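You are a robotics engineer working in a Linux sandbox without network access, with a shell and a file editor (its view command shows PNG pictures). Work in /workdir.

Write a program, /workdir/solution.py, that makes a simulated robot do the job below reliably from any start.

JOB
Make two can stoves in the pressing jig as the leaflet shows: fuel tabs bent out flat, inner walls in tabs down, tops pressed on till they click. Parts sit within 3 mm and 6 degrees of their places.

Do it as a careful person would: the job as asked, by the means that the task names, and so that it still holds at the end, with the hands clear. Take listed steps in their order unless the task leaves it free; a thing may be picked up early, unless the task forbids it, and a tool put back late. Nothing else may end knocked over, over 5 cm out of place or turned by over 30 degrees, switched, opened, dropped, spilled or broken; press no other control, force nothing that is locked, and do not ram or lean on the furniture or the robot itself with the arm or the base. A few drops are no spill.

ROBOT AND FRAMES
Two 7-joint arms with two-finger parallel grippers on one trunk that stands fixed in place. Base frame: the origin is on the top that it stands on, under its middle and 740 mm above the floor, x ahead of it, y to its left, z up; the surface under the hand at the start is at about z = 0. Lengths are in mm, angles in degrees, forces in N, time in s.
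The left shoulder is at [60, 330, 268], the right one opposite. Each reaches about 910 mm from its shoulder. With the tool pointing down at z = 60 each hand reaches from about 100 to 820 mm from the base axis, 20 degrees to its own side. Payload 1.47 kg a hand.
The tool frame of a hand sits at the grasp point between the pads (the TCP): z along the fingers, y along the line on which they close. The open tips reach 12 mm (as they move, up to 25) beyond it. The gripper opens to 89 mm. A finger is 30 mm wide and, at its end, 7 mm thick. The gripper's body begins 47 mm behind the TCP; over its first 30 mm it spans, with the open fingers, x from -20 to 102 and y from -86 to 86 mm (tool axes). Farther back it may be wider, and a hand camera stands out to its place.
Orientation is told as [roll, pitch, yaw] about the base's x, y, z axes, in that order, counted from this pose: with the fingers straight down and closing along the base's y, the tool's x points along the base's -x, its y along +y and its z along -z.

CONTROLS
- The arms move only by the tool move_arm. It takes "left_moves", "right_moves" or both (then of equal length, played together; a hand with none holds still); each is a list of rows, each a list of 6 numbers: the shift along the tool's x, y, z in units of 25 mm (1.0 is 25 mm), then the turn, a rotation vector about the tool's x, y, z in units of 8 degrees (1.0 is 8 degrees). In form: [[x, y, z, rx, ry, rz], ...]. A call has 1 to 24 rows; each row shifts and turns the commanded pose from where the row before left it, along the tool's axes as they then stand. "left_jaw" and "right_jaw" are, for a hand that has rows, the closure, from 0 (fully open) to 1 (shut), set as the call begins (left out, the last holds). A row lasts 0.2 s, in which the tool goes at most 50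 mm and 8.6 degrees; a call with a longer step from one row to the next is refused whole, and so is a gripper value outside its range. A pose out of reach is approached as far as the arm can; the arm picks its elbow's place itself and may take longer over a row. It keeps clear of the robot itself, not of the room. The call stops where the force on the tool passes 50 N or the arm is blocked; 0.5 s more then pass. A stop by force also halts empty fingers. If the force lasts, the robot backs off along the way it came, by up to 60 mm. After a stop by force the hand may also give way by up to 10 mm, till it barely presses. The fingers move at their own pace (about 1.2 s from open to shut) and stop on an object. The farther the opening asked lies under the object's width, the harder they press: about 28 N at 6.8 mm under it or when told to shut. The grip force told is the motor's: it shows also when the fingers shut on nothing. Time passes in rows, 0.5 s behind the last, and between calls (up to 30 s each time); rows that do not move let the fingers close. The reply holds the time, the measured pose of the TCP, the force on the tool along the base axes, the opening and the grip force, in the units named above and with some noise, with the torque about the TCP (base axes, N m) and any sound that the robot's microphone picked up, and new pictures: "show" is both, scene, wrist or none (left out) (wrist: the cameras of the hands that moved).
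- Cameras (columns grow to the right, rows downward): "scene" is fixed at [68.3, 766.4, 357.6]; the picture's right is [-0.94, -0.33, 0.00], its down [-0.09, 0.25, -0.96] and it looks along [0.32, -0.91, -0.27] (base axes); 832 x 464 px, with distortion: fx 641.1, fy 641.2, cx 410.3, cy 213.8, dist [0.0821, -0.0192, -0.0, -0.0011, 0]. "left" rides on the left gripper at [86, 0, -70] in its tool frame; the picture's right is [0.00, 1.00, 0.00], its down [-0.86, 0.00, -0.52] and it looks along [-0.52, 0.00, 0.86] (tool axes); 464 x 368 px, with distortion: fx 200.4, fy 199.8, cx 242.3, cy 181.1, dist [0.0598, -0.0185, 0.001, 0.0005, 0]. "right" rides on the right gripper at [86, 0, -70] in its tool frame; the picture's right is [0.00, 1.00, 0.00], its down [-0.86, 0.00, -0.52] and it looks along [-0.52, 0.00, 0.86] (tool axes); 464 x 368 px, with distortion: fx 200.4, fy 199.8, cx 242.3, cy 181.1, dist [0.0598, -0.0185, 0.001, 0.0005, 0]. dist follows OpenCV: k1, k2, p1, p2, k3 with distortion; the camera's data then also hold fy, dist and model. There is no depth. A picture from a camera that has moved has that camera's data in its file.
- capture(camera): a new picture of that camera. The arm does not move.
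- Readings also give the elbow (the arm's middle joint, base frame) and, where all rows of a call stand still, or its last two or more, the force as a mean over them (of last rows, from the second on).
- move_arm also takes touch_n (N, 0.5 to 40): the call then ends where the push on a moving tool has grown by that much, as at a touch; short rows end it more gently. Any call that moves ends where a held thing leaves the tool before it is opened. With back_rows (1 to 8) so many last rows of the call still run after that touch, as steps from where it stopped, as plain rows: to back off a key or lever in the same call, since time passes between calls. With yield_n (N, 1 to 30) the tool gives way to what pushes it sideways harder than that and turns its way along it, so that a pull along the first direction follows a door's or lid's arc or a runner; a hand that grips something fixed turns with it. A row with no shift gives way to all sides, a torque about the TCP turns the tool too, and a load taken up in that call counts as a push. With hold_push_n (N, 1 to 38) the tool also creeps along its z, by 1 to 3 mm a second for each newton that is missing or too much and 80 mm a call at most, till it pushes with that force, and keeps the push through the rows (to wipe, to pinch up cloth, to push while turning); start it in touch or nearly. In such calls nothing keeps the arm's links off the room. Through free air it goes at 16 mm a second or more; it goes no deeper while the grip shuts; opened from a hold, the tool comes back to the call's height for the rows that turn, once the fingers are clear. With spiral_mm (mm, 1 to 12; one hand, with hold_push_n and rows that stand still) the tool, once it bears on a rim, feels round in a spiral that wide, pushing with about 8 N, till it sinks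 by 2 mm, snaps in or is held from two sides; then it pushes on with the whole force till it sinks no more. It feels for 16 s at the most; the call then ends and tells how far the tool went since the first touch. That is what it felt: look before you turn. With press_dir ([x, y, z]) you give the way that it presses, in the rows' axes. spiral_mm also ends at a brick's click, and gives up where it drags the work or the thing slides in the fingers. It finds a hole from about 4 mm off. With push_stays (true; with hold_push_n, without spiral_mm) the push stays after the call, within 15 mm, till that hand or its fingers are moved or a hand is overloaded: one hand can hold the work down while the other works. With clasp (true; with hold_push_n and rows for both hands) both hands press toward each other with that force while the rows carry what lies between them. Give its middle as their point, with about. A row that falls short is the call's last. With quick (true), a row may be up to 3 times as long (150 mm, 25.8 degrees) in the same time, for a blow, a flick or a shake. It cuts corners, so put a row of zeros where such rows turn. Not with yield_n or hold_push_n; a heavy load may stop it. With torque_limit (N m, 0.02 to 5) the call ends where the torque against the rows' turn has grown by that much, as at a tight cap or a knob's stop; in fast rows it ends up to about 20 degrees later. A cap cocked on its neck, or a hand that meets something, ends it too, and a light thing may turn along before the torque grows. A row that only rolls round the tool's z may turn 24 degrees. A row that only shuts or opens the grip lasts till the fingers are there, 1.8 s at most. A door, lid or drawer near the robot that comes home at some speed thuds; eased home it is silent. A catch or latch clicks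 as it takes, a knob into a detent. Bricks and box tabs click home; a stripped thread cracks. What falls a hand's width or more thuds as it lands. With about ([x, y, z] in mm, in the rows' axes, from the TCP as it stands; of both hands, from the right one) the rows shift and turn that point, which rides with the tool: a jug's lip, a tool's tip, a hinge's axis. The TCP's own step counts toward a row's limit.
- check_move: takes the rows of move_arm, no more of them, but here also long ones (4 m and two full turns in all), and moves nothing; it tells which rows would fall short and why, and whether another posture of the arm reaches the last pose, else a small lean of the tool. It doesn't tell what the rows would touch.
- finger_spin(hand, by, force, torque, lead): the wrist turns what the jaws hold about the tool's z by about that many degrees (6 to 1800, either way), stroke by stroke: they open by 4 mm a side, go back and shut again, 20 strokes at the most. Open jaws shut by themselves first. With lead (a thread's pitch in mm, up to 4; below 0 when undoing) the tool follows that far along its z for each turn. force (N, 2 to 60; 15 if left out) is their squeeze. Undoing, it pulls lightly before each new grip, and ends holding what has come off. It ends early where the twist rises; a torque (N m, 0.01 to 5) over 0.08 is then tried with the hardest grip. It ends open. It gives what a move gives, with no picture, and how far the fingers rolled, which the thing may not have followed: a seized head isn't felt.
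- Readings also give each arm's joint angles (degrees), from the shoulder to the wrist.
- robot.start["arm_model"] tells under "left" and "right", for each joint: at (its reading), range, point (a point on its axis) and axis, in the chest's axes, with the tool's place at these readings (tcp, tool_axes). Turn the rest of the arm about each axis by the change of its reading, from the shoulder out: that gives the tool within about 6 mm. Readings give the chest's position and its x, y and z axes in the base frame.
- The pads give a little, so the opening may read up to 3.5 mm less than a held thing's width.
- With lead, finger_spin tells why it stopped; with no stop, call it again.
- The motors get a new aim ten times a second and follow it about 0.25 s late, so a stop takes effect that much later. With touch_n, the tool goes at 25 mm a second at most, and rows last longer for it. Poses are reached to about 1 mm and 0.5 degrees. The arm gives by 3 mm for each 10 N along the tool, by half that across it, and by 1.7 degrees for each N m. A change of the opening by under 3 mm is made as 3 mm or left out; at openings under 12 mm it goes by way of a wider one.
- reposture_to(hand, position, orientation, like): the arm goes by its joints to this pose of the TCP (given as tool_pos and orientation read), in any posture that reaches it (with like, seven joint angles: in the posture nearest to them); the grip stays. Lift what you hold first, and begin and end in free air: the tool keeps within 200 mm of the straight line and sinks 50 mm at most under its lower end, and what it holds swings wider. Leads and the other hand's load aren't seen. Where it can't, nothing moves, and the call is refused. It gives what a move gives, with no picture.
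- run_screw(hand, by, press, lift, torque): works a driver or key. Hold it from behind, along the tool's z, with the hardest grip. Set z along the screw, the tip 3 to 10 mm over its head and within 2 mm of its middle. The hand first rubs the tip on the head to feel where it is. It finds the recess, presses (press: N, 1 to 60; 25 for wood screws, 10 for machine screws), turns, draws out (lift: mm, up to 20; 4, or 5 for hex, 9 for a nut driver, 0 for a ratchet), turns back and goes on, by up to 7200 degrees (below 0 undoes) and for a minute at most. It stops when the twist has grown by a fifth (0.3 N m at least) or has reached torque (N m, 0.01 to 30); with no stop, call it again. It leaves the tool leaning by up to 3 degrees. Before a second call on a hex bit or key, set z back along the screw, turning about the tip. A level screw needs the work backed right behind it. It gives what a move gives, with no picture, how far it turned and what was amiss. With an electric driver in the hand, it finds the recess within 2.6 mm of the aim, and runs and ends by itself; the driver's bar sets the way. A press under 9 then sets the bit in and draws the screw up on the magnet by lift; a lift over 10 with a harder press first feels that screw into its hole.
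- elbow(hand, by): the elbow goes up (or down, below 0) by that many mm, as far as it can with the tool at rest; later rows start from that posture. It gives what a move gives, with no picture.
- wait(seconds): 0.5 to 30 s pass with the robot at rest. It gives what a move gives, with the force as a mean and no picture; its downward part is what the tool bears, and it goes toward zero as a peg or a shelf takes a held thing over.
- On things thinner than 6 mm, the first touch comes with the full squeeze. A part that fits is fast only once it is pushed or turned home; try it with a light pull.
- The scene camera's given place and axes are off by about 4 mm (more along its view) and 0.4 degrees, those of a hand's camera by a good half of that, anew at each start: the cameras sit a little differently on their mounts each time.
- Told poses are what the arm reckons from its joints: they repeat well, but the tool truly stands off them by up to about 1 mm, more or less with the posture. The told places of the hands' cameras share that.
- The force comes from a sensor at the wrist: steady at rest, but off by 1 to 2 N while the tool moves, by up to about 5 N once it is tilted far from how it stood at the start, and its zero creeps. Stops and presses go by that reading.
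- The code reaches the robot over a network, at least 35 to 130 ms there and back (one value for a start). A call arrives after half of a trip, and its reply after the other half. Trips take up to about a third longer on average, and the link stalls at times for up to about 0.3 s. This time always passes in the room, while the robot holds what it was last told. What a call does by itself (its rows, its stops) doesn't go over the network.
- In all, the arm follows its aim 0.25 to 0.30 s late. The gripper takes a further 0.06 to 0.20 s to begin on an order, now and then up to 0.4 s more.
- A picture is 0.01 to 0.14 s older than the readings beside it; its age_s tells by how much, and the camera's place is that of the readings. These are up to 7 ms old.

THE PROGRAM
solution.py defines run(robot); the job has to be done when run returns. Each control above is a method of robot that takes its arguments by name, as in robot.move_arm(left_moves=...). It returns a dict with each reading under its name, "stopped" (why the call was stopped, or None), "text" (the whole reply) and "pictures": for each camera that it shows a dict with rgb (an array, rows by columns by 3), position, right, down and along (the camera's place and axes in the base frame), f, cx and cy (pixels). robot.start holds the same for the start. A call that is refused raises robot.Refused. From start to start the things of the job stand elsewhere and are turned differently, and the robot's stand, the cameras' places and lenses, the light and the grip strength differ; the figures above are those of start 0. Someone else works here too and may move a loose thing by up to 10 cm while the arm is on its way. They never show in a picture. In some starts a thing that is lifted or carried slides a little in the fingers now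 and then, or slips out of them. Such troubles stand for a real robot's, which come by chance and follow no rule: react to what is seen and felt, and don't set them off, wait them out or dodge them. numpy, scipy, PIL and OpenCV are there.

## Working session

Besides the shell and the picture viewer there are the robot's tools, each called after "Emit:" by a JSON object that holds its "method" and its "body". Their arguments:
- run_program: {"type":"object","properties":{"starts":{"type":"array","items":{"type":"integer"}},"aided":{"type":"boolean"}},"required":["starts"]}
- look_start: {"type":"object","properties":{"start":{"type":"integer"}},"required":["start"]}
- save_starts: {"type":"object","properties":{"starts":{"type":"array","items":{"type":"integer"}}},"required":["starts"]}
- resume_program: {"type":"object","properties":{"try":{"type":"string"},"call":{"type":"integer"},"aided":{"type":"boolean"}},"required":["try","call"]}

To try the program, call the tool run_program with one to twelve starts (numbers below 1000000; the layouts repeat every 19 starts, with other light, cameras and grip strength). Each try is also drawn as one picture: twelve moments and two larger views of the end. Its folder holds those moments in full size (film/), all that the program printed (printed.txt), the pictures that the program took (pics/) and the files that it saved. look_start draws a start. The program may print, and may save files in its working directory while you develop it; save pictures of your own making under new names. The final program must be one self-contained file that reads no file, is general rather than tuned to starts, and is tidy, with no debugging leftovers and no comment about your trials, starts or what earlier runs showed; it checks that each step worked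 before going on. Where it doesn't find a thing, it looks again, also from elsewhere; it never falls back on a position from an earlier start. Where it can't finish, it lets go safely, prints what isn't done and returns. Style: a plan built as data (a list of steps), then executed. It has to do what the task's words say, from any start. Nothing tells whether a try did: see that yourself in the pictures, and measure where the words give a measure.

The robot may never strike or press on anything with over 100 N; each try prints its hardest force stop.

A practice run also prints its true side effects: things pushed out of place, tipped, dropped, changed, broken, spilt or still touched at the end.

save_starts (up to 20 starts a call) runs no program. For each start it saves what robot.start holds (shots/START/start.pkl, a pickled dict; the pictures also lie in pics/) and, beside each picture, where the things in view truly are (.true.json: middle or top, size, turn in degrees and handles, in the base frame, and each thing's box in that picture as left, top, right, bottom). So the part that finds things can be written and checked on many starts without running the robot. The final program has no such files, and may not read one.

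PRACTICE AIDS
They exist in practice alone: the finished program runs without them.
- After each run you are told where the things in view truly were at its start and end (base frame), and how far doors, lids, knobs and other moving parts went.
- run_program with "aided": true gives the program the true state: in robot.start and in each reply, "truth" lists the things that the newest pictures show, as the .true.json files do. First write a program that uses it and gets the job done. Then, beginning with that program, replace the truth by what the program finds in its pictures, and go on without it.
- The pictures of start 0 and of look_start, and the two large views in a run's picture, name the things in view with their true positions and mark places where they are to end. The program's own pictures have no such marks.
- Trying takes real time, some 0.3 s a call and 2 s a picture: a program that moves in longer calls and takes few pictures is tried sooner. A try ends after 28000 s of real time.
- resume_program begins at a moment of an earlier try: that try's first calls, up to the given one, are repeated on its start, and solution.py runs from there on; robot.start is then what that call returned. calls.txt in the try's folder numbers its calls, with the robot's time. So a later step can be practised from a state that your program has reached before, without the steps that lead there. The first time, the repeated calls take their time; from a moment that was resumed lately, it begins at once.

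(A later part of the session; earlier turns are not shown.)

```bash
cd /workdir/dev && cat src/c_sight.py src/d_parts.py
```

```text
class View:
    """A hand camera's picture. Colours are told by their tint: log(R/G) and log(G/B), less the wood's."""

    def __init__(self, picture, arm, tool_pose, opening):
        self.arm = arm
        self.place = np.array(picture["position"], float)
        self.axes = np.array([picture["right"], picture["down"], picture["along"]], float).T
        self.focal = np.array([picture["f"], picture["fy"]])
        self.centre = np.array([picture["cx"], picture["cy"]])
        self.lens = picture["dist"]
        self.rgb = cv2.GaussianBlur(picture["rgb"].astype(np.float32), (0, 0), 0.7) + 6
        logs = np.log(cv2.GaussianBlur(self.rgb, (0, 0), 0.7))
        self.tint = logs[..., :2] - logs[..., 1:]
        self.clear = np.zeros(self.rgb.shape[:2], np.uint8)
        self.clear[3:-40, 3:-3] = 1
        for finger in finger_pieces(opening):
            self.cover(tool_pose[0] + finger @ tool_pose[1].T)

    def eye(self, mount_error=None):
        error = self.arm.mount_error if mount_error is None else mount_error
        return self.place + self.axes @ error[:3], self.axes @ Rotation.from_rotvec(np.radians(error[3:])).as_matrix()

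    def project(self, points, mount_error=None):
        place, axes = self.eye(mount_error)
        local = (points - place) @ axes
        x, y = np.moveaxis(np.clip(local[..., :2] / np.maximum(local[..., 2:], 1), -1.7, 1.7), -1, 0)
        k1, k2, p1, p2, k3 = self.lens
        r2 = np.minimum(x * x + y * y, 2.6)
        bend = 1 + r2 * (k1 + r2 * (k2 + r2 * k3))
        return self.centre + self.focal * np.stack([x * bend + 2 * p1 * x * y + p2 * (r2 + 2 * x * x),
                                                    y * bend + 2 * p2 * x * y + p1 * (r2 + 2 * y * y)], -1)

    def cover(self, points):
        """Marks what a convex thing hides."""
        hull = cv2.convexHull(self.project(points.reshape(-1, 3)).round().astype(np.int32))
        cv2.fillConvexPoly(self.clear, hull, 0)
        cv2.polylines(self.clear, [hull], True, 0, 5)

    def without(self, parts):
        """This view with what the parts hide left out."""
        view = copy(self)
        view.clear = self.clear.copy()
        for part in parts:
            view.cover(part.middle + part.shape.rings(12) @ part.axes.T)
        return view

    @cached_property
    def classes(self):
        """For each pixel, how surely it is green paint, yellow paint, bare metal and the jig's orange."""
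        a, b = np.moveaxis(self.tint - self.arm.wood_tint, -1, 0)
        paint, green = ramp(b - 1.15 * a, 0.1, 0.26), ramp(-a - 0.2 * b, -0.04, 0.04)
        return np.stack([paint * green, paint * (1 - green), (1 - paint) * ramp(-a - b, 0.14, 0.3),
                         (1 - paint) * ramp(a + b, 0.1, 0.22)], -1)

    def pixels(self, image, points):
        """The image's values at these points of the room, and whether the camera has them in sight."""
        uv = self.project(points)
        column = np.clip(uv[..., 0] + 0.5, 0, image.shape[1] - 1).astype(int)
        row = np.clip(uv[..., 1] + 0.5, 0, image.shape[0] - 1).astype(int)
        return image[row, column], self.clear[row, column]

    def find_edges(self, uv, outward, steps, reach):
        """Searches across an outline for the expected steps in tint. Gives their offsets and strengths."""
        offsets = np.arange(-reach - 1, reach + 1.1, 0.5)
        line = uv[:, None] + offsets[:, None] * outward[:, None]
        along = outward[:, None, ::-1] * [1, -1]
        maps = [(line + side * along).astype(np.float32) for side in (0, -1.2, 1.2)]
        rgb = sum(cv2.remap(self.rgb, at, None, cv2.INTER_LINEAR, borderMode=cv2.BORDER_REPLICATE) for at in maps)
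        fall = (rgb[:, :-4] - rgb[:, 4:]) / rgb.mean(1, keepdims=True)
        tint = np.sum((fall[..., :2] - fall[..., 1:]) * unit(steps)[:, None], -1)
        strength = np.maximum(tint + 0.2 * np.abs(fall.mean(-1)), 0)
        offsets, index = offsets[2:-2], np.arange(len(uv))
        best = np.clip(np.argmax(strength * (1 - 0.5 * (offsets / reach) ** 2), 1), 1, len(offsets) - 2)
        before, peak, after = (strength[index, best + i] for i in (-1, 0, 1))
        shift = np.clip((after - before) / np.maximum(4 * peak - 2 * before - 2 * after, 1e-6), -1, 1)
        seen = cv2.remap(self.clear, maps[0], None, cv2.INTER_NEAREST).min(1)
        return offsets[best] + shift / 2, peak * seen, seen


def fit_edges(views, outline, project, x, spread, reaches):
    """Shifts the numbers x till a model's outline lies on the edges in the views.

    outline(view, x) gives model points, their tangents, points on their inner side and the steps in tint.
    Gives x, the share of the outline in sight that was found, and the uncertainty left in x.
    """
    x, start, spread = np.array(x, float), np.array(x, float), np.asarray(spread, float)
    for reach in reaches:
        slopes, offsets, strengths, in_sight = [], [], [], 0
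        for view in views:
            points, tangents, inner, steps = outline(view, x)
            uv = project(view, points, x)
            outward = unit(project(view, points + 0.3 * unit(tangents), x) - uv)[:, ::-1] * [1, -1]
            outward *= np.sign(np.sum(outward * (uv - project(view, inner, x)), 1, keepdims=True))
            offset, strength, seen = view.find_edges(uv, outward, steps, reach)
            slopes.append([np.sum((project(view, points, x + d) - uv) * outward, 1) * 100 for d in np.eye(len(x)) / 100])
            offsets.append(offset)
            strengths.append(strength)
            in_sight += int(seen.sum())
        J, offsets, trust = np.hstack(slopes).T, np.concatenate(offsets), ramp(np.concatenate(strengths), 0.015, 0.09)
        step = np.zeros(len(x))
        for width in (reach, reach / 2, reach / 3, reach / 4):
            weight = trust / (1 + ((offsets - J @ step) / max(width, 0.5)) ** 2) ** 2 / 2
            normal = J.T * weight @ J + np.diag(spread ** -2.0)
            step = np.linalg.solve(normal, J.T @ (weight * offsets) + (start - x) / spread ** 2)
        x += step
    found = np.sum((np.abs(offsets - J @ step) < 1.0) & (trust > 0.15))
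    return x, found / max(in_sight, 20), np.sqrt(np.diag(np.linalg.inv(normal)))


def plan_view(views, z):
    """The views' classes laid on a level plane and averaged, with the place of each cell."""
    x, y = np.meshgrid(np.arange(20, 640, MAP_CELL), np.arange(-640, 640, MAP_CELL), indexing="ij")
    places = np.stack([x, y, np.full_like(x, z)], -1).astype(float)
    total, count = 0, 0
    for view in views:
        classes, seen = view.pixels(view.classes, places)
        weight = seen * (unit(view.place - places)[..., 2] > 0.6)
        total, count = total + classes * weight[..., None], count + weight
    return (total / np.maximum(count, 1)[..., None]).astype(np.float32), places


@dataclass
class Jig:
    """Where the jig stands, and with it the board."""
    middle: np.ndarray
    yaw: float
    green_side: int

    @property
    def axes(self):
        return turn(UP, self.yaw)

    def point(self, x, y, z):
        return self.middle + np.stack(np.broadcast_arrays(x, y, z), -1) @ self.axes.T

    def side(self, colour):
        return self.green_side if colour == "green" else -self.green_side

    def well(self, colour):
        return self.point(0, self.side(colour) * WELL_Y, WELL_Z)

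    @classmethod
    def search(cls, views):
        """The best match for the jig's orange top and its two labels, or None."""
        classes, places = plan_view(views, JIG_Z)
        x, y = np.meshgrid(*[np.arange(-160, 161, MAP_CELL)] * 2, indexing="ij")
        best, found = 0.9, None
        for yaw in range(-40, 41, 4):
            local = np.stack([x, y, 0 * x], -1) @ turn(UP, yaw)
            outside = np.max(np.abs(local[..., :2]) - JIG_HALF, -1)
            top, border = outside < 0, (outside > 0) & (outside < 22)
            labels = [np.max(np.abs(local[..., :2] - (LABEL_X, side * WELL_Y)) - LABEL_HALF, -1) < 1 for side in (1, -1)]
            orange = cv2.filter2D(classes[..., 3], -1, top / top.sum() - border / border.sum())
            paint = [cv2.filter2D(classes[..., :2].copy(), -1, label / label.sum()) for label in labels]
            for side in (1, -1):
                match = orange + (paint[::side][0][..., 0] + paint[::side][1][..., 1]) / 2
                if match.max() > best:
                    best, found = match.max(), cls(level(places.reshape(-1, 3)[match.argmax()]), float(yaw), side)
        return found

    def outline(self, view):
        """The edges of the top and the labels. Where a side face shows, only the light changes."""
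        points, tangents, inner, steps = rectangle((0, 0), JIG_HALF, 5.0, TINTS["orange"])
        outward = np.cross(tangents, UP)
        steps[np.sum(((view.place - self.middle) @ self.axes - points) * outward, 1) > 0] = 0
        labels = [rectangle((LABEL_X, self.side(c) * WELL_Y), LABEL_HALF, 2.5, TINTS[c] - TINTS["orange"]) for c in COLOURS]
        return [np.vstack(column) for column in zip((points, tangents, inner, steps), *labels)]

    def refit(self, views, reaches=(5, 3, 2, 2), spread=3.0, calibrate=False):
        """Fits the jig's place, and if asked the error in the mount of the camera that took the views."""
        def project(view, points, x):
            return view.project(level(x) + points @ turn(UP, x[2]).T, x[3:] if calibrate else None)

        start, spreads = [*self.middle[:2], self.yaw], [spread, spread, spread / 2]
        if calibrate:
            start, spreads = [*start, *views[0].arm.mount_error], spreads + [2.5] * 3 + [0.4] * 3
        x, found, _ = fit_edges(views, lambda view, x: self.outline(view), project, start, spreads, reaches)
        if found < 0.6:
            return False
        self.middle, self.yaw = level(x), x[2]
        if calibrate:
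            views[0].arm.mount_error = x[3:]
        return True


def rectangle(middle, half, spacing, tint):
    """The outline of a rectangle on the jig's top, for fit_edges."""
    corners = np.array([[*(np.multiply(half, signs) + middle), JIG_Z] for signs in ((1, 1), (-1, 1), (-1, -1), (1, -1))])
    points, tangents = [], []
    for a, b in zip(corners, np.roll(corners, -1, 0)):
        length = np.linalg.norm(b - a)
        for along in np.linspace(3, length - 3, int(length / spacing)):
            points.append(a + (b - a) * along / length)
            tangents.append(b - a)
    return np.array(points), np.array(tangents), np.tile(corners.mean(0), (len(points), 1)), np.tile(tint, (len(points), 1))


@dataclass
class Shape:
    """A can part as a body of revolution: (radius, height) from its foot up, painted between two heights."""
    profile: tuple
    painted: tuple
    width: float
    tube: bool = False

    @property
    def height(self):
        return self.profile[-1][1]

    def rings(self, count):
        round_about = heading(np.arange(count) * 360 / count)
        return np.array([radius * round_about + (height - self.height / 2) * UP for radius, height in self.profile])

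    @cached_property
    def patches(self):
        """Patches of the surface: places, normals times areas, and what each colour class is worth there."""
        paint, metal, hollow = (1, 1, -0.3, 0, -0.35), (-0.3, -0.3, 1, 0, -0.35), (-0.6, -0.6, 0.3, 0, 0)
        corners = np.array([(0, 0), *self.profile, (0, self.height)], float)
        places, normals, worths = [], [], []
        for a, b in zip(corners, corners[1:]):
            count = int(np.ceil(np.linalg.norm(b - a) / 5.5))
            for i in range(count):
                radius, height = a + (b - a) * (i + 0.5) / count
                n = int(np.ceil(radius * 0.75)) + 1
                round_about = heading((np.arange(n) + i / 2) * 360 / n)
                places.append(radius * round_about + (height - self.height / 2) * UP)
                normals.append(((b - a)[1] * round_about - (b - a)[0] * UP) * 2 * np.pi * radius / n / count)
                worths += [paint if self.painted[0] < height < self.painted[1] else hollow if self.tube else metal] * n
        return np.vstack(places), np.vstack(normals), np.array(worths, float)


SHAPES = {"bottom": Shape(((22.0, 0), (28.8, 7.8), (28.8, 27)), (7.8, 27), 59.6),
          "top": Shape(((27.3, 0), (28.5, 20), (25.5, 27), (22.5, 31), (23.7, 35)), (0, 31), 56.9),
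          "wall": Shape(((20.5, 0), (20.5, 36)), (0, 36), 42.8, tube=True)}
TAB_HINGE, TAB_START = 30.0, 25.0


@dataclass(eq=False)
class Part:
    """A part's middle and axes. z runs from its foot to its rim; a wall's x points at its first tab."""
    kind: str
    colour: str
    middle: np.ndarray
    axes: np.ndarray
    in_tool: tuple = None
    failed_grips: tuple = ()
    flat_tabs: int = 0
    fresh: bool = False
    lost: bool = False

    @property
    def shape(self):
        return SHAPES[self.kind]

    @property
    def axis(self):
        return self.axes[:, 2]

    @property
    def upper_axis(self):
        return self.axis if self.axis[2] > 0 else -self.axis

    @property
    def crown(self):
        """The way to the end that is on top in a stove."""
        return -self.axis if self.shape.tube else self.axis

    def tab(self, number):
        return self.axes @ heading(120.0 * number)

    def __str__(self):
        return f"{self.colour} {self.kind}"

    def distance(self, points):
        radius = self.shape.width / 2 + (5 if self.shape.tube else 0)
        return cylinder_distance(points, self.middle - self.axis * self.shape.height / 2, self.axis, radius, self.shape.height)

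    def match(self, views, middles, axes):
        """For each pose, the area in the views that speaks for it, and by how much green leads over yellow."""
        places, normals, worths = self.shape.patches
        places, normals = middles[:, None] + places @ np.swapaxes(axes, 1, 2), normals @ np.swapaxes(axes, 1, 2)
        score = greenness = 0
        for view in views:
            classes, seen = view.pixels(view.classes, places)
            area = seen * np.maximum(np.sum(normals * unit(view.place - places), -1), 0)
            score += np.sum(area * (np.sum(classes * worths[:, :4], -1) + worths[:, 4]), 1)
            greenness += np.sum(area * (classes[..., 0] - classes[..., 1]) * (worths[:, 0] > 0), 1)
        return score / len(views), greenness

    def search(self, views, shift=10.0, tilt=12.0):
        """Moves the pose to where the colours in the views match best. Gives the match and the colour."""
        random = np.random.default_rng(0)
        mean, spread = np.zeros(5), np.array([shift, shift, shift / 2.5, tilt, tilt])
        for count in (240, 120, 80, 60, 60, 60, 40):
            tries = mean + spread * random.standard_normal((count, 5))
            score, _ = self.match(views, *self.moved(tries))
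            best = tries[np.argsort(-score)[:count // 8]]
            mean, spread = best.mean(0), 0.65 * best.std(0) + 0.35 * spread
        self.middle, self.axes = self.moved(mean)
        score, greenness = self.match(views, self.middle[None], self.axes[None])
        return score[0], COLOURS[int(greenness[0] < 0)]

    def moved(self, x):
        return self.middle + x[..., :3], Rotation.from_rotvec(np.radians(x[..., 3:]) @ self.axes.T[:2]).as_matrix() @ self.axes

    def outline(self, view, x):
        """The silhouette, and the near side of the end that faces the camera, for fit_edges."""
        middle, axes = self.moved(x)
        eye, rings = (view.place - middle) @ axes, self.shape.rings(48)
        hull = rings.reshape(-1, 3)[cv2.convexHull(view.project(middle + rings.reshape(-1, 3) @ axes.T).astype(np.float32),
                                                   returnPoints=False)[:, 0]]
        sides = np.roll(hull, -1, 0) - hull
        pieces = np.maximum(np.linalg.norm(sides, axis=1) // 3, 1).astype(int)
        points = np.vstack([a + side * (np.arange(n)[:, None] + 0.5) / n for a, side, n in zip(hull, sides, pieces)])
        tangents = np.repeat(sides, pieces, 0)
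        low, high = np.array(self.shape.painted) - self.shape.height / 2
        end = rings[-1] if eye[2] > 0 else rings[0]
        painted = (points[:, 2] > low - 0.1) & (points[:, 2] < high + 0.1) & (points[:, 2] != end[0, 2])
        steps = np.where(painted[:, None], TINTS[self.colour], TINTS["metal"])
        near = end[np.sum(end[:, :2] * (eye - end)[:, :2], 1) > 0.2 * np.linalg.norm(end[0, :2]) * np.linalg.norm(eye)]
        inner = np.vstack([np.zeros_like(points), near * UP])
        steps = np.vstack([steps, np.tile(TINTS["metal"] - TINTS[self.colour], (len(near), 1))])
        return np.vstack([points, near]), np.vstack([tangents, np.cross(UP, near)]), inner, steps

    def refit(self, views, reaches=(5, 4, 3, 2, 2), spread=(5, 5, 5, 8, 8), above=-np.inf):
        """Fits the pose to the edges above a height. Gives the share of the outline that was found."""
        def outline(view, x):
            edges = self.outline(view, x)
            return [column[self.middle[2] + edges[0] @ self.axes[2] > above] for column in edges]

        def project(view, points, x):
            middle, axes = self.moved(x)
            return view.project(middle + points @ axes.T)

        x, found, _ = fit_edges(views, outline, project, np.zeros(5), spread, reaches)
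        self.middle, self.axes = self.moved(x)
        return found

    def line_up(self, views, axis, within, above=-np.inf):
        """Takes a part that hardly leans from a direction to be in line with it."""
        if angle_between(self.axis, axis) < within:
            self.axes = swing(self.axis, axis) @ self.axes
            self.refit(views, (3, 2, 2), (2, 2, 2, 0.01, 0.01), above)

    def stand_straight(self, views):
        self.line_up(views, np.sign(self.axis[2]) * UP, 5)

    def find_tabs(self, views, expected=None):
        """Turns a wall's axes to its tabs, near to the expected axes if there are any."""
        options, worths = [], []
        for flip in (0, 180):
            wall = replace(self, axes=self.axes @ turn(EX, flip))
            signs = np.maximum(wall.tab_signs(views, TAB_START), wall.tab_signs(views, 90))
            worths.append(sum(np.roll(signs, -40 * k) for k in range(3)))
            options.append(wall.axes @ turn(UP, np.arange(0, 360, 3)))
        options, worths = np.vstack(options), np.concatenate(worths)
        if expected is not None:
            worths -= (np.degrees(Rotation.from_matrix(expected.T @ options).magnitude()) / 30) ** 2
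        self.axes = options[worths.argmax()]

    def tab_signs(self, views, angle):
        """Every 3 degrees round a wall, how much the views show a tab there that is bent out by this angle."""
        radius, half = self.shape.profile[0][0], self.shape.height / 2
        outward = heading(np.arange(0, 360, 3))[:, None]
        across, along = (values[:, None] for values in grid((-4.0, -1.5, 1.5, 4.0), (1.5, 3.2, 5.0)))
        sin, cos = np.sin(np.radians(angle)), np.cos(np.radians(angle))
        points = outward * (radius + along * sin) + np.cross(UP, outward) * across + UP * (TAB_HINGE - half + along * cos)
        signs = 0
        for view in views:
            ray = unit((view.place - self.middle) @ self.axes - points)
            facing = np.sum(ray * (UP * sin - outward * cos), -1)
            a, b = np.sum(ray[..., :2] ** 2, -1) + 1e-9, np.sum((ray * points)[..., :2], -1)
            gap = b * b - a * (np.sum(points[..., :2] ** 2, -1) - (radius + 0.6) ** 2)
            crossings = (np.array([-1, 1])[:, None, None] * np.sqrt(np.abs(gap)) - b) / a
            height = points[..., 2] + crossings * ray[..., 2]
            on_wall = (gap > 0) & (height > -half) & (height < np.where(np.abs(crossings) < 8, TAB_HINGE - half, half + 0.6))
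            hidden, backed = np.any(on_wall & (crossings > 0), 0), np.any(on_wall & (crossings < 0), 0)
            places = self.middle + points @ self.axes.T
            tint, seen = view.pixels(view.tint, places)
            blue = np.clip(np.sum(view.arm.wood_tint - tint, -1) / 0.3, 0, 2)
            paint = view.pixels(view.classes, places)[0][..., :2].sum(-1)
            for shows, usable in ((blue, facing > 0), (paint, (facing < 0) & ~backed)):
                weight = np.abs(facing) * usable * seen * ~hidden
                beside = [(np.roll(shows, i, 0), np.roll(weight, i, 0) + 1e-3) for i in (-11, 11)]
                ground = sum(v * w for v, w in beside) / sum(w for _, w in beside)
                signs += np.mean(weight * (shows - ground), 1)
        return signs


def likely_places(views, jig):
    """Places on the table where the views show paint or bare metal, the likeliest first."""
    classes, places = plan_view(views, 26.0)
    local = (places - jig.middle) @ jig.axes
    can = classes[..., 0] + classes[..., 1] + 0.4 * classes[..., 2] * (places[..., 0] > 140)
    can[(local[..., 0] > RAIL_X + 10) | (np.abs(local[..., 1]) > SEARCH_Y)] = 0
    for side in (-1, 1):
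        can[np.max(np.abs(local[..., :2] - (LABEL_X, side * WELL_Y)) - LABEL_HALF, -1) < 10] = 0
    for x, y, radius, _ in COLUMNS:
        can[np.hypot(places[..., 0] - x, places[..., 1] - y) < radius + 12] = 0
    found = []
    while len(found) < 12:
        smooth = cv2.GaussianBlur(can, (0, 0), 16 / MAP_CELL)
        if smooth.max() < 0.025:
            break
        found.append(places.reshape(-1, 3)[smooth.argmax()])
        can[np.linalg.norm(places - found[-1], axis=-1) < 46] = 0
    return found
```

```bash
cd /workdir/dev && cat src/e_cell.py
```

```text
class Cell:
    """The robot, and what it knows of the jig and the parts."""

    def __init__(self, robot):
        self.robot, self.readings = robot, robot.start
        self.arms = [Arm(self, "left"), Arm(self, "right")]
        self.jig, self.jig_in_doubt, self.parts = None, True, {}
        self.clicks = self.surveys = 0
        self.random = np.random.default_rng(0)

    def call(self, control, **arguments):
        try:
            reply = getattr(self.robot, control)(**arguments)
        except self.robot.Refused as refusal:
            raise NoWay(f"the robot refused a move: {refusal}") from refusal
        if "left_tool_pos" in reply:
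            self.readings = reply
        self.clicks += any(sound in str(reply.get("heard")) for sound in ("snap", "click"))
        for arm in self.arms:
            if arm.held:
                arm.follow_hold()
        return reply

    def other(self, arm):
        return self.arms[arm is self.arms[0]]

    def make_way(self, arm):
        if not self.other(arm).held:
            self.other(arm).park()

    def distance(self, points, arm=None, without=None):
        """How far points are from everything known, save the given arm and part."""
        gaps = [cylinder_distance(points, np.array([x, y, 0]), UP, radius, height) for x, y, radius, height in COLUMNS]
        if arm:
            p, R = self.other(arm).pose()
            gaps.append(cylinder_distance(points, p + 25 * R[:, 2], -R[:, 2], 105, 300))
        held = [hand.held for hand in self.arms]
        gaps += [part.distance(points) for part in self.parts.values() if not (part is without or part in held or part.lost)]
        if self.jig is None:
            return np.minimum(np.min(gaps, 0), points[..., 2] - 60)
        local = (points - self.jig.middle) @ self.jig.axes
        gaps += [points[..., 2], TABLE_HALF - np.abs(points[..., 1] - self.jig.middle[1]),
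                 box_distance(local, [*np.negative(BOARD_HALF), -9], [*BOARD_HALF, BOARD_Z]),
                 box_distance(local, [*np.negative(JIG_HALF), -9], [*JIG_HALF, JIG_Z]),
                 box_distance(local, [RAIL_X, -BOARD_HALF[1], -9], [*BOARD_HALF, RAIL_Z]),
                 np.maximum((LEAFLET_X + LEAFLET_SLOPE * local[..., 2] - local[..., 0]) / np.hypot(1, LEAFLET_SLOPE),
                            local[..., 2] - LEAFLET_Z)]
        gaps += [cylinder_distance(local, np.array([POST_X, y, 0]), UP, POST_RADIUS, POST_Z) for y in (-POST_Y, POST_Y)]
        return np.min(gaps, 0)

    def room(self, arm, p, R, outline, without=None):
        """How much room a hand with this outline has in each of these poses."""
        return self.distance(p[:, None] + outline @ np.swapaxes(R, 1, 2), arm, without).min(1)

    def free_spots(self, arm):
        """Places on the board with room all round, in this arm's easy reach and clear of the jig. The best first."""
        x, y = grid(np.arange(-110, 111, 10), np.arange(-330, 331, 10))
        spots = self.jig.point(x, y, BOARD_Z)
        ring = np.vstack([radius * heading(np.arange(0, 360, 30)) for radius in (0, 25, 50, 62)]) + 18 * UP
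        blocked = np.maximum(17 - self.distance(spots[:, None] + ring), 0).sum(1)
        reach = np.linalg.norm((spots - arm.chain.points[0])[:, :2], axis=1)
        cost = blocked + np.maximum(np.abs(reach - 400) - 90, 0) / 4 + np.abs(spots[:, 1]) / 25 + 100 * (np.abs(y) < 150)
        for _ in range(6):
            best = spots[np.argmin(cost)]
            cost[np.linalg.norm(spots - best, axis=1) < 45] = np.inf
            yield best

    def survey(self):
        """Pictures from above, from other places than the last time. Till the jig is known, of the table's middle only."""
        self.surveys += 1
        places, views = SURVEY_PLACES[self.surveys % 2], []
        places, middle = (places, self.jig.middle[1]) if self.jig else (places[1:], 0)
        for arm in self.arms:
            own, R = [], tool_axes(90 * arm.side, 15)
            for x, y in places:
                with suppress(NoWay):
                    arm.go(np.array([x, middle + y * arm.side, 340]) - R @ CAMERA_IN_TOOL, R)
                    own.append(arm.picture())
            if not own:
                raise Trouble(f"the {arm.name} camera does not get over the table")
            arm.wood_tint = np.median(np.vstack([view.tint[view.clear > 0] for view in own]), 0)
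            views += own
        return views

    def find_jig(self):
        """Finds the jig in a survey, and calibrates both hand cameras on its outline."""
        self.jig = Jig.search(self.survey()) or self.jig
        if self.jig is None:
            raise Trouble("the jig is not in sight")
        for arm in self.arms[::-1]:
            own = arm.look_at(self.jig.point(0, 0, JIG_Z), 4, 185, all_round=True)
            if len(own) < 3 or not self.refit_jig(own, (12, 8, 5, 3, 2, 2, 2), 10, calibrate=True):
                raise Trouble("the jig's outline does not fit the pictures")
        self.jig_in_doubt = False

    def refit_jig(self, views, *settings, **options):
        return self.jig.refit([view.without(self.parts.values()) for view in views], *settings, **options)

    def close_ups(self, place, count=3):
        """Pictures of a place from the hand that gets at it best, or else from the other one."""
        def fitness(arm):
            return min(len(arm.viewpoints(place, 135).p), 70) + arm.side * place[1] / 10 + 30 * (not arm.parked())

        views = []
        for arm in sorted(self.arms, key=fitness, reverse=True):
            if len(views) < 2:
                views += arm.look_at(place, count - len(views))
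        if len(views) < 2:
            raise Trouble("no camera gets a good view of a place")
        return views

    def seat(self, part):
        return level(self.jig.well(part.colour), SEAT_Z[part.kind])

    def recognise(self, place):
        """Looks closely at a place, and notes the part that is there, if any."""
        on_jig = np.all(np.abs((place - self.jig.middle) @ self.jig.axes)[:2] < JIG_HALF)
        views = self.close_ups(level(place, 50) if on_jig else place)
        for attitudes in ([UP], [-UP, *heading(np.arange(0, 360, 45))]):
            guesses = [Part(kind, None, level(place, ground + 19), frame(axis, EX + 0.3 * EY))
                       for kind in SHAPES for axis in attitudes for ground in ((WELL_Z, JIG_Z) if on_jig else (7,))]
            matches = [guess.search(views) for guess in guesses]
            best = int(np.argmax([score for score, _ in matches]))
            seen = replace(guesses[best], colour=matches[best][1], fresh=True)
            if matches[best][0] > LEAST_MATCH and seen.refit(views) > LEAST_OUTLINE:
                part = self.parts.setdefault((seen.colour, seen.kind), seen)
                part.middle, part.axes, part.lost = seen.middle, seen.axes, False
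                part.flat_tabs = 3 if part.flat_tabs == 3 else 0
                part.stand_straight(views)
                if part.shape.tube:
                    part.find_tabs(views)
                return part
        return None

    def take_stock(self, wanted):
        """Searches the table until the wanted parts are found. Gives the names of those that are not."""
        def missing():
            return [" ".join(key) for key in wanted if key not in self.parts or self.parts[key].lost]

        for thorough in (False, False, True):
            for place in likely_places(self.survey(), self.jig) if missing() else ():
                known = any(not part.lost and np.linalg.norm((part.middle - place)[:2]) < 34 for part in self.parts.values())
                if missing() and (thorough or not known):
                    self.recognise(place)
        return missing()

    def measure(self, part):
        """Measures a part where it is expected. Tells whether it is there."""
        views = self.close_ups(part.middle + 8 * UP)
        if np.linalg.norm((part.middle - self.jig.middle)[:2]) < 100:
            self.refit_jig(views)
        seen = replace(part)
        if np.linalg.norm((part.middle - self.seat(part))[:2]) < 12:
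            part.fresh = seen.refit(views, above=HIDDEN_Z[part.kind]) > LEAST_OUTLINE
        else:
            score, colour = seen.search(views, 4, 5)
            part.fresh = score > LEAST_MATCH and colour == part.colour and seen.refit(views) > LEAST_OUTLINE
            seen.stand_straight(views)
            if seen.shape.tube:
                seen.find_tabs(views, part.axes)
        if part.fresh:
            part.middle, part.axes = seen.middle, seen.axes
        return part.fresh

    def find(self, colour, kind):
        """A part with its present pose, wherever it has got to. The last place to look is down in its stove."""
        part = self.parts[colour, kind]
        part.lost = part.lost or not (part.fresh or self.measure(part))
        if self.take_stock([(colour, kind)]):
            part.middle, part.axes = self.seat(part), swing(part.crown, UP) @ part.axes
            part.lost = not self.measure(part)
        if part.lost:
            raise Trouble(f"the {part} is not to be found")
        part.fresh = False
        return part
```

```bash
cd /workdir/dev && cat src/f_moves.py
```

```text
@dataclass
class Grips:
    """Tool poses to take a part in, each with the opening to come in with and a worth."""
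    p: np.ndarray
    R: np.ndarray
    opening: np.ndarray
    worth: np.ndarray
    approach: np.ndarray


def grips_from_above(part, depths, closing=None):
    """Grips along the part's axis, with the tips so far below its upper end, closing any way or the given one."""
    up = part.upper_axis
    spin, depth, gap = grid(np.arange(0, 360, 15) if closing is None else (0, 180), depths, (14, 9, 6))
    R = turn(up, spin) @ frame(-up, EX if closing is None else np.cross(closing, up))
    p = part.middle + (part.shape.height / 2 - depth + reach_of_tips(part.shape.width))[:, None] * up
    return Grips(p, R, part.shape.width + gap, gap - 1.5 * np.abs(depth - depths[0]), up)


def grips_past_tabs(wall):
    """Grips on a wall with its tabs up. They lean if they can, so that the pads' edges pass well under two tabs."""
    attitudes = np.array([(lean, spin) for lean in (30, 20, 40) for spin in (0, -10, 10)] + [(12, 0), (6, 0), (0, 0)])
    tab, attitude, flip, length, opening = grid(range(3), range(len(attitudes)), (0, 180), (18, 13), (64, 56, 51))
    lean, spin = attitudes[attitude].T
    R = wall.axes @ tool_axes(120 * tab + spin, lean)
    past_axis = np.interp(lean, (0, 20, 40), (3.5, -1, -3.5)) - np.abs(spin) / 10
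    edge = wall.middle + wall.shape.height / 2 * wall.axis + past_axis[:, None] * unit(np.cross(R[:, :, 1], -wall.axis))
    p = edge - 15 * R[:, :, 0] + (length - reach_of_tips(wall.shape.width))[:, None] * R[:, :, 2]
    worth = length + np.minimum(opening, 60) * 1.5 - (lean - 30) ** 2 / 20 - np.abs(spin) - flip / 60
    return Grips(p, R @ turn(UP, flip), opening, worth, wall.axis)


def grips_across(part):
    """Grips on a lying part, which leave its crown free for the other hand and keep off a wall's tabs."""
    roll, past_axis, gap = grid((0, -15, 15, -30, 30), (8, 4), (24, 16, 10))
    down = frame(part.crown, -UP)[:, 0]
    R = turn(part.crown, roll) @ frame(down, -part.crown)
    p = part.middle + 9 * part.shape.tube * part.crown + (past_axis - reach_of_tips(part.shape.width))[:, None] * R[:, :, 2]
    return Grips(p, R, part.shape.width + gap, gap + 3 * past_axis - np.abs(roll) / 3, -down)


def rank_grips(cell, part, grips, later):
    """The grips that a hand gets to, as (arm, index), the best first."""
    room = np.zeros(len(grips.p))
    for opening in np.unique(grips.opening):
        some = grips.opening == opening
        outline = np.vstack([hand_points(opening), hand_points(part.shape.width)])
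        room[some] = np.min([cell.room(None, grips.p[some] + back * grips.approach, grips.R[some], outline, part)
                             for back in (0, 15, 30, APPROACH)], 0)
    free = np.flatnonzero(room > 0)
    p, R, options = grips.p[free], grips.R[free], []
    for arm in cell.arms if len(free) else ():
        before = p + APPROACH * grips.approach
        margin, q = arm.ease((arm.raised(before, R), R), (before, R), (p, R))
        worth = (grips.worth[free] + 4 * np.minimum(room[free], 8) + np.minimum(margin, 30) / 3 - arm.joint_way(q) / 60
                 + arm.side * part.middle[1] / 25 + 5 * (not arm.parked()) + (later(arm, p, R) if later else 0))
        for hand, axes in part.failed_grips:
            worth -= (10 + 15 * (hand is arm)) * (np.abs(np.sum(R * axes, 1)).min(1) > 0.97)
        options += [(worth[i], arm, free[i]) for i in np.flatnonzero((margin > 3) & np.isfinite(worth))]
    return [option[1:] for option in sorted(options, key=lambda option: -option[0])]


def pick_up(cell, part, grips, later=None):
    """Takes a part in the best grip, by either hand. later(arm, p, R) adds how well grips suit what follows."""
    for _ in range(8):
        options = rank_grips(cell, part, grips, later)
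        if not options:
            break
        arm, i = options[0]
        part.failed_grips += ((arm, grips.R[i]),)
        try:
            arm.go(grips.p[i] + APPROACH * grips.approach, grips.R[i])
        except NoWay:
            continue
        check_still_there(arm, part)
        arm.set_jaws(grips.opening[i])
        if not arm.settle(grips.p[i], touch=5):
            if np.linalg.norm(arm.pose()[0] - grips.p[i]) > 2.5:
                arm.move(grips.p[i] + APPROACH * grips.approach)
                raise Trouble(f"the fingers met something on their way to the {part}")
            arm.move(arm.pose()[0] + grips.approach, grips.R[i])
        arm.take_hold(part)
        arm.move(arm.aim[0] + APPROACH * grips.approach, step=15, rest=2)
        part.failed_grips = ()
        return arm
    raise Trouble(f"no hand gets at the {part}")


def check_still_there(arm, part):
    seen = replace(part)
    found = seen.refit([arm.picture()], (5, 3, 2), (3, 3, 0.5, 0.5, 0.5))
    if found < 0.25 or np.linalg.norm(seen.middle - part.middle) > 4:
        raise Trouble(f"the {part} is no longer where it was")


def check_hold(arm):
    """Looks whether the part has slid in the fingers, and allows for that. Gives the view.

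    One picture tells distance less well than direction, so a small shift along the line of sight counts less.
    """
    view, part, seen = arm.picture(), arm.held, replace(arm.held)
    if seen.refit([view], (7, 5, 3, 2), (3, 3, 3, 4, 4)) > LEAST_OUTLINE:
        seen.line_up([view], part.axis, 4.5)
        ray = unit(part.middle - view.place)
        farther = (seen.middle - part.middle) @ ray
        arm.note_hold(seen.middle - 0.7 * farther * (abs(farther) < 3.5) * ray, seen.axes)
    return view


def check_aim(cell, arm):
    """Corrects the hold and the jig's place by a last look, since the board is loose."""
    if not cell.refit_jig([check_hold(arm)], spread=1.5):
        cell.jig_in_doubt = True
        raise Trouble("the jig is no longer where it was")


def resting_axes(arm):
    """The held part's axes as it is put down: on the end away from the hand, or lying if it is held across."""
    along = arm.held.in_tool[1][2, 2]
    down = np.sign(along) * arm.held.axis if abs(along) > 0.6 else arm.pose()[1][:, 2]
    return swing(down, -UP) @ arm.held.axes


def carry_over(cell, arm, middle, height):
    """Brings the held part to a height over a place, turned about the vertical as suits the arm best."""
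    part = arm.held
    p, R = arm.pose_for(middle, turn(UP, np.arange(0, 360, 15)) @ resting_axes(arm))
    margin, q = arm.ease((arm.raised(p + height * UP, R), R), (p, R))
    room = np.min([cell.room(arm, p, R, hand_points(part.shape.width + gap)) for gap in (0, 14)], 0)
    worth = np.minimum(margin, 35) + 2 * np.minimum(room, 20) - arm.joint_way(q) / 15
    for i in np.argsort(-worth)[:8]:
        if margin[i] > 3:
            with suppress(NoWay):
                return arm.go(p[i] + height * UP, R[i])
    raise NoWay(f"the {arm.name} arm cannot bring the {part} to its place")


def hold_over(arm, middle):
    """Holds the part with its middle at a place in free air, and takes the force there as zero."""
    if not arm.settle(*arm.pose_for(middle, resting_axes(arm))):
        raise Trouble(f"the {arm.held} cannot be brought to its place")
    arm.tare()


def lower_part(arm, z, force, step=0.8):
    """Lowers the held part's middle to a height. Tells whether this force stopped it earlier."""
    return arm.feel_down(z + arm.pose()[0][2] - arm.held.middle[2], force, step)


def release(arm):
    arm.aim = arm.pose()[0], arm.aim[1]
    arm.let_go()
    arm.move(arm.aim[0] + APPROACH * UP, step=15)


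def set_down(cell, arm):
    """Puts the held part on a free spot of the board."""
    part = arm.held
    height = part.shape.height / 2 if abs(resting_axes(arm)[2, 2]) > 0.9 else part.shape.width / 2 + 3
    for spot in cell.free_spots(arm):
        middle = spot + height * UP
        try:
            carry_over(cell, arm, middle, 25)
        except NoWay:
            continue
        check_hold(arm)
        hold_over(arm, middle + 5 * UP)
        if not lower_part(arm, middle[2] - 10, 2.0, 1.5):
            raise Trouble(f"the {part} did not meet the board")
        return release(arm)
    raise Trouble(f"there is no place to set the {part} down")


def hand_over(cell, giver):
    """The other hand takes the part by its crown, with its fingers across the giver's."""
    part, taker = giver.held, cell.other(giver)
    x, y, z, slope, spin, flip = grid((340, 390), (-40, 40), (210, 260, 310), (-25, 0, 25), np.arange(0, 360, 30), (-1, 1))
    middle = np.stack([x, y, z], -1).astype(float)
    toward = turn(EX, slope) @ (EY * taker.side)
    start = frame(part.crown, giver.aim[1][:, 1])
    give_p, give_R = giver.pose_for(middle, frame(toward, EX) @ turn(UP, spin) @ start.T @ part.axes)
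    take_R = frame(-toward, give_R[:, :, 1] * flip[:, None])
    take_p = middle + (reach_of_tips(part.shape.width) - 0.1 * part.shape.height) * toward
    back = APPROACH * toward
    margin = np.minimum(giver.ease((give_p, give_R), (give_p - back, give_R))[0],
                        taker.ease((take_p + back, take_R), (take_p, take_R))[0])
    room = np.minimum(*(cell.room(None, p, R, hand_points(66)) for p, R in ((give_p, give_R), (take_p, take_R))))
    worth = np.minimum(margin, 35) + np.minimum(room - 50, 0) - z / 15 + 3 * cell.random.random(len(z))
    giver.rise()
    for i in np.argsort(-worth)[:10]:
        try:
            taker.park()
            giver.travel(give_p[i], give_R[i])
            taker.travel(take_p[i] + back[i], take_R[i])
        except NoWay:
            continue
        taker.set_jaws(part.shape.width + 18)
        if not taker.settle(take_p[i], touch=5):
            taker.move(take_p[i] + back[i])
            raise Trouble(f"the {part} was not where the other hand reached for it")
        in_giver, giver.held = part.in_tool, None
        try:
            taker.take_hold(part)
        except Trouble:
            giver.held, part.in_tool = part, in_giver
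            taker.move(take_p[i] + back[i])
            raise
        giver.set_jaws(part.shape.width + 24)
        giver.move(give_p[i] - back[i], step=15)
        giver.park()
        return taker
    raise Trouble(f"the hands cannot meet to turn the {part} over")


def stand(cell, colour, kind):
    """Finds a part, and sees to it that it stands with its crown up."""
    part = cell.find(colour, kind)
    lean = angle_between(part.crown, UP)
    if lean > 45:
        grips = (grips_across(part) if lean < 135 else grips_past_tabs(part) if part.shape.tube
                 else grips_from_above(part, (0.6 * part.shape.height,)))
        set_down(cell, hand_over(cell, pick_up(cell, part, grips)))
        if angle_between(cell.find(colour, kind).crown, UP) > 45:
            raise Trouble(f"the {part} does not stand the right way up")
    return part


@dataclass
class Edge:
    """The middle of one of the jig's long edges, where a tab is bent."""
    point: np.ndarray
    inward: np.ndarray

    @classmethod
    def of(cls, jig, side):
        return cls(jig.point(side * JIG_HALF[0], 0, JIG_Z), -side * jig.axes[:, 0])

    def wall_pose(self, wall, over, up, lean):
        """The wall's pose, leaning away from the jig, with its rim at the next tab so far over the edge and above it."""
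        tilt = turn(np.cross(self.inward, UP), lean)
        axis, outward = tilt @ -UP, tilt @ self.inward
        middle = self.point + over * self.inward + up * UP - (axis * wall.shape.height + outward * wall.shape.width) / 2
        return middle, frame(axis, outward) @ turn(UP, -120 * wall.flat_tabs)

    def tool_pose(self, arm, over, up, lean=FLATTENING_LEAN):
        return arm.pose_for(*self.wall_pose(arm.held, over, up, lean))

    def offset(self, arm, lean=FLATTENING_LEAN):
        """How far the held wall's rim stands over the edge and above it, by reckoning."""
        return np.array([self.inward, UP]) @ (arm.pose()[0] - self.tool_pose(arm, 0, 0, lean)[0])

    def worth(self, cell, arm, wall, in_tool):
        """How well an arm works here with a wall in each of these holds.

        At the far edge the loaded arm springs back toward the jig, so that the edge does not skip the tab.
        """
        poses = []
        for over, up, lean in ((3, 70, OPENING_LEAN), (0, -6, OPENING_LEAN), (-2, -7, FLATTENING_LEAN)):
            middle, axes = self.wall_pose(wall, over, up, lean)
            R = axes @ np.swapaxes(in_tool[1], 1, 2)
            poses.append((middle - (R @ in_tool[0][..., None])[..., 0], R))
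        margin = arm.ease(*poses)[0]
        room = np.min([cell.room(None, p + 12 * UP, R, hand_points(wall.shape.width), wall) for p, R in poses], 0)
        return np.where((margin > 5) & (room > 4), np.minimum(margin, 30) / 2 + 40 * (self.inward[0] < 0), -np.inf)


def touch_with_rim(arm, edge, over, lean=FLATTENING_LEAN):
    """Lowers the wall till its rim meets the jig. Gives the height at which it does, by reckoning."""
    arm.move(*edge.tool_pose(arm, over, 12, lean))
    arm.settle(*edge.tool_pose(arm, over, 4 if lean > 0 else 2.5, lean))
    arm.tare()
    if arm.pose()[0][2] > arm.aim[0][2] + 1 or not arm.feel_down(edge.tool_pose(arm, over, -5, lean)[0][2], 1.5, 1.2):
        raise Trouble("the wall's rim did not meet the jig where it should")
    return edge.offset(arm, lean)[1]


def open_tab(arm, edge):
    """Pushes the leaning wall down till the edge slides off its rim onto the tab and bends it half way.

    Gives how far the rim then stands over the edge by reckoning, where in truth it has just cleared it.
    """
    touch_with_rim(arm, edge, 3.5, OPENING_LEAN)
    first_touch = arm.pose()[0]
    for count in range(45):
        force, push = arm.force(), min(8.5 + 0.3 * max(count - 12, 0), 16)
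        sunk, over = (arm.pose()[0] - first_touch) @ arm.held.axis, edge.offset(arm, OPENING_LEAN)[0]
        if sunk > 4.0:
            arm.move(*edge.tool_pose(arm, over - 1, 12, OPENING_LEAN), step=6)
            return over
        if abs(over) > 7:
            break
        down = np.clip((push - force[2]) * 0.35, -1, 1.5 if sunk < 1.5 else 0.8)
        out = np.clip((-force @ edge.inward - (0.2 if sunk < 1.5 else 1.0)) * 0.4, -0.7, 0.7)
        arm.nudge(-down * UP - out * edge.inward)
    raise Trouble("the jig's edge did not catch the tab")


def press_tab(arm, edge, over, rim):
    """Lowers the upright wall along the jig's side till the opened tab lies flat on the jig's top.

    Gives the height that the rim got down to by reckoning, or None if the tab was not met.
    """
    arm.move(*edge.tool_pose(arm, over + 8, rim + 2))
    arm.settle(*edge.tool_pose(arm, over, rim + 1.5))
    arm.nudge(-3 * UP)
    for _ in range(8):
        if -arm.force() @ edge.inward > 1.0 or arm.force()[2] > 2.5:
            break
        arm.nudge(0.8 * edge.inward)
    depth, bending = rim - edge.offset(arm)[1], 6.0
    for _ in range(24):
        force, before = arm.force(), depth
        if depth > 6.5 or force[2] > (7 if depth < 1.2 else 14 if depth < 5.2 else bending + 3.5):
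            break
        against_side = -force @ edge.inward
        arm.nudge(0.4 * (int(against_side < 1.0) - int(against_side > 3.0)) * edge.inward - 0.8 * UP)
        depth = rim - edge.offset(arm)[1]
        if before + 0.4 < depth < 5.4 and force[2] > 2:
            bending = arm.force()[2]
    push = arm.force()[2]
    arm.move(*edge.tool_pose(arm, edge.offset(arm)[0] - 1.5, 12), step=6)
    return rim - depth if push > 3 and depth > 1.2 else None


def flatten_tab(arm, edge, over):
    """Presses the opened tab. Tells whether it lies flat, which shows in how far the rim gets below the jig's top."""
    rim = touch_with_rim(arm, edge, over + 6)
    over += rim * np.sin(np.radians(OPENING_LEAN)) - 2.0
    for _ in range(3):
        lowest, rim_before = press_tab(arm, edge, over, rim), rim
        if lowest is None:
            break
        rim = touch_with_rim(arm, edge, over + 8)
        if min(rim, rim_before) - lowest > 5.3:
            return True
    return False


def press(cell, place, most, done=lambda: False, drag=None):
    """Presses on a place with the shut fingers, till done() or up to a force, and then drags it if asked to."""
    arm = max(cell.arms, key=lambda arm: arm.side * place[1])
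    R = tool_axes(np.arange(0, 360, 15))
    p = np.tile(place + reach_of_tips(0) * UP, (len(R), 1))
    margin, q = arm.ease((arm.raised(p, R), R), (p, R))
    best = np.argmax(np.minimum(margin, 40) - arm.joint_way(q) / 15 + cell.random.random(len(R)))
    arm.go(p[best] + APPROACH * UP, R[best])
    arm.set_jaws(0)
    if not arm.settle(p[best] + 4 * UP, touch=4):
        arm.move(arm.aim[0] + 3 * UP, rest=2)
    arm.tare()
    for _ in range(60):
        force = arm.force()
        if done() or force[2] > most or arm.pose()[0][2] < p[best, 2] - 8:
            break
        arm.nudge(give_way(force) - (0.0 if np.linalg.norm(force[:2]) > 3 else 1.0) * UP)
    push = arm.force()[2]
    if drag is not None:
        arm.nudge(drag)
    while arm.force()[2] > 4 and arm.aim[0][2] < p[best, 2] + 15:
        arm.nudge(give_way(arm.force()) + 2 * UP)
    arm.move(arm.aim[0] + APPROACH * UP, step=12)
    return push
```

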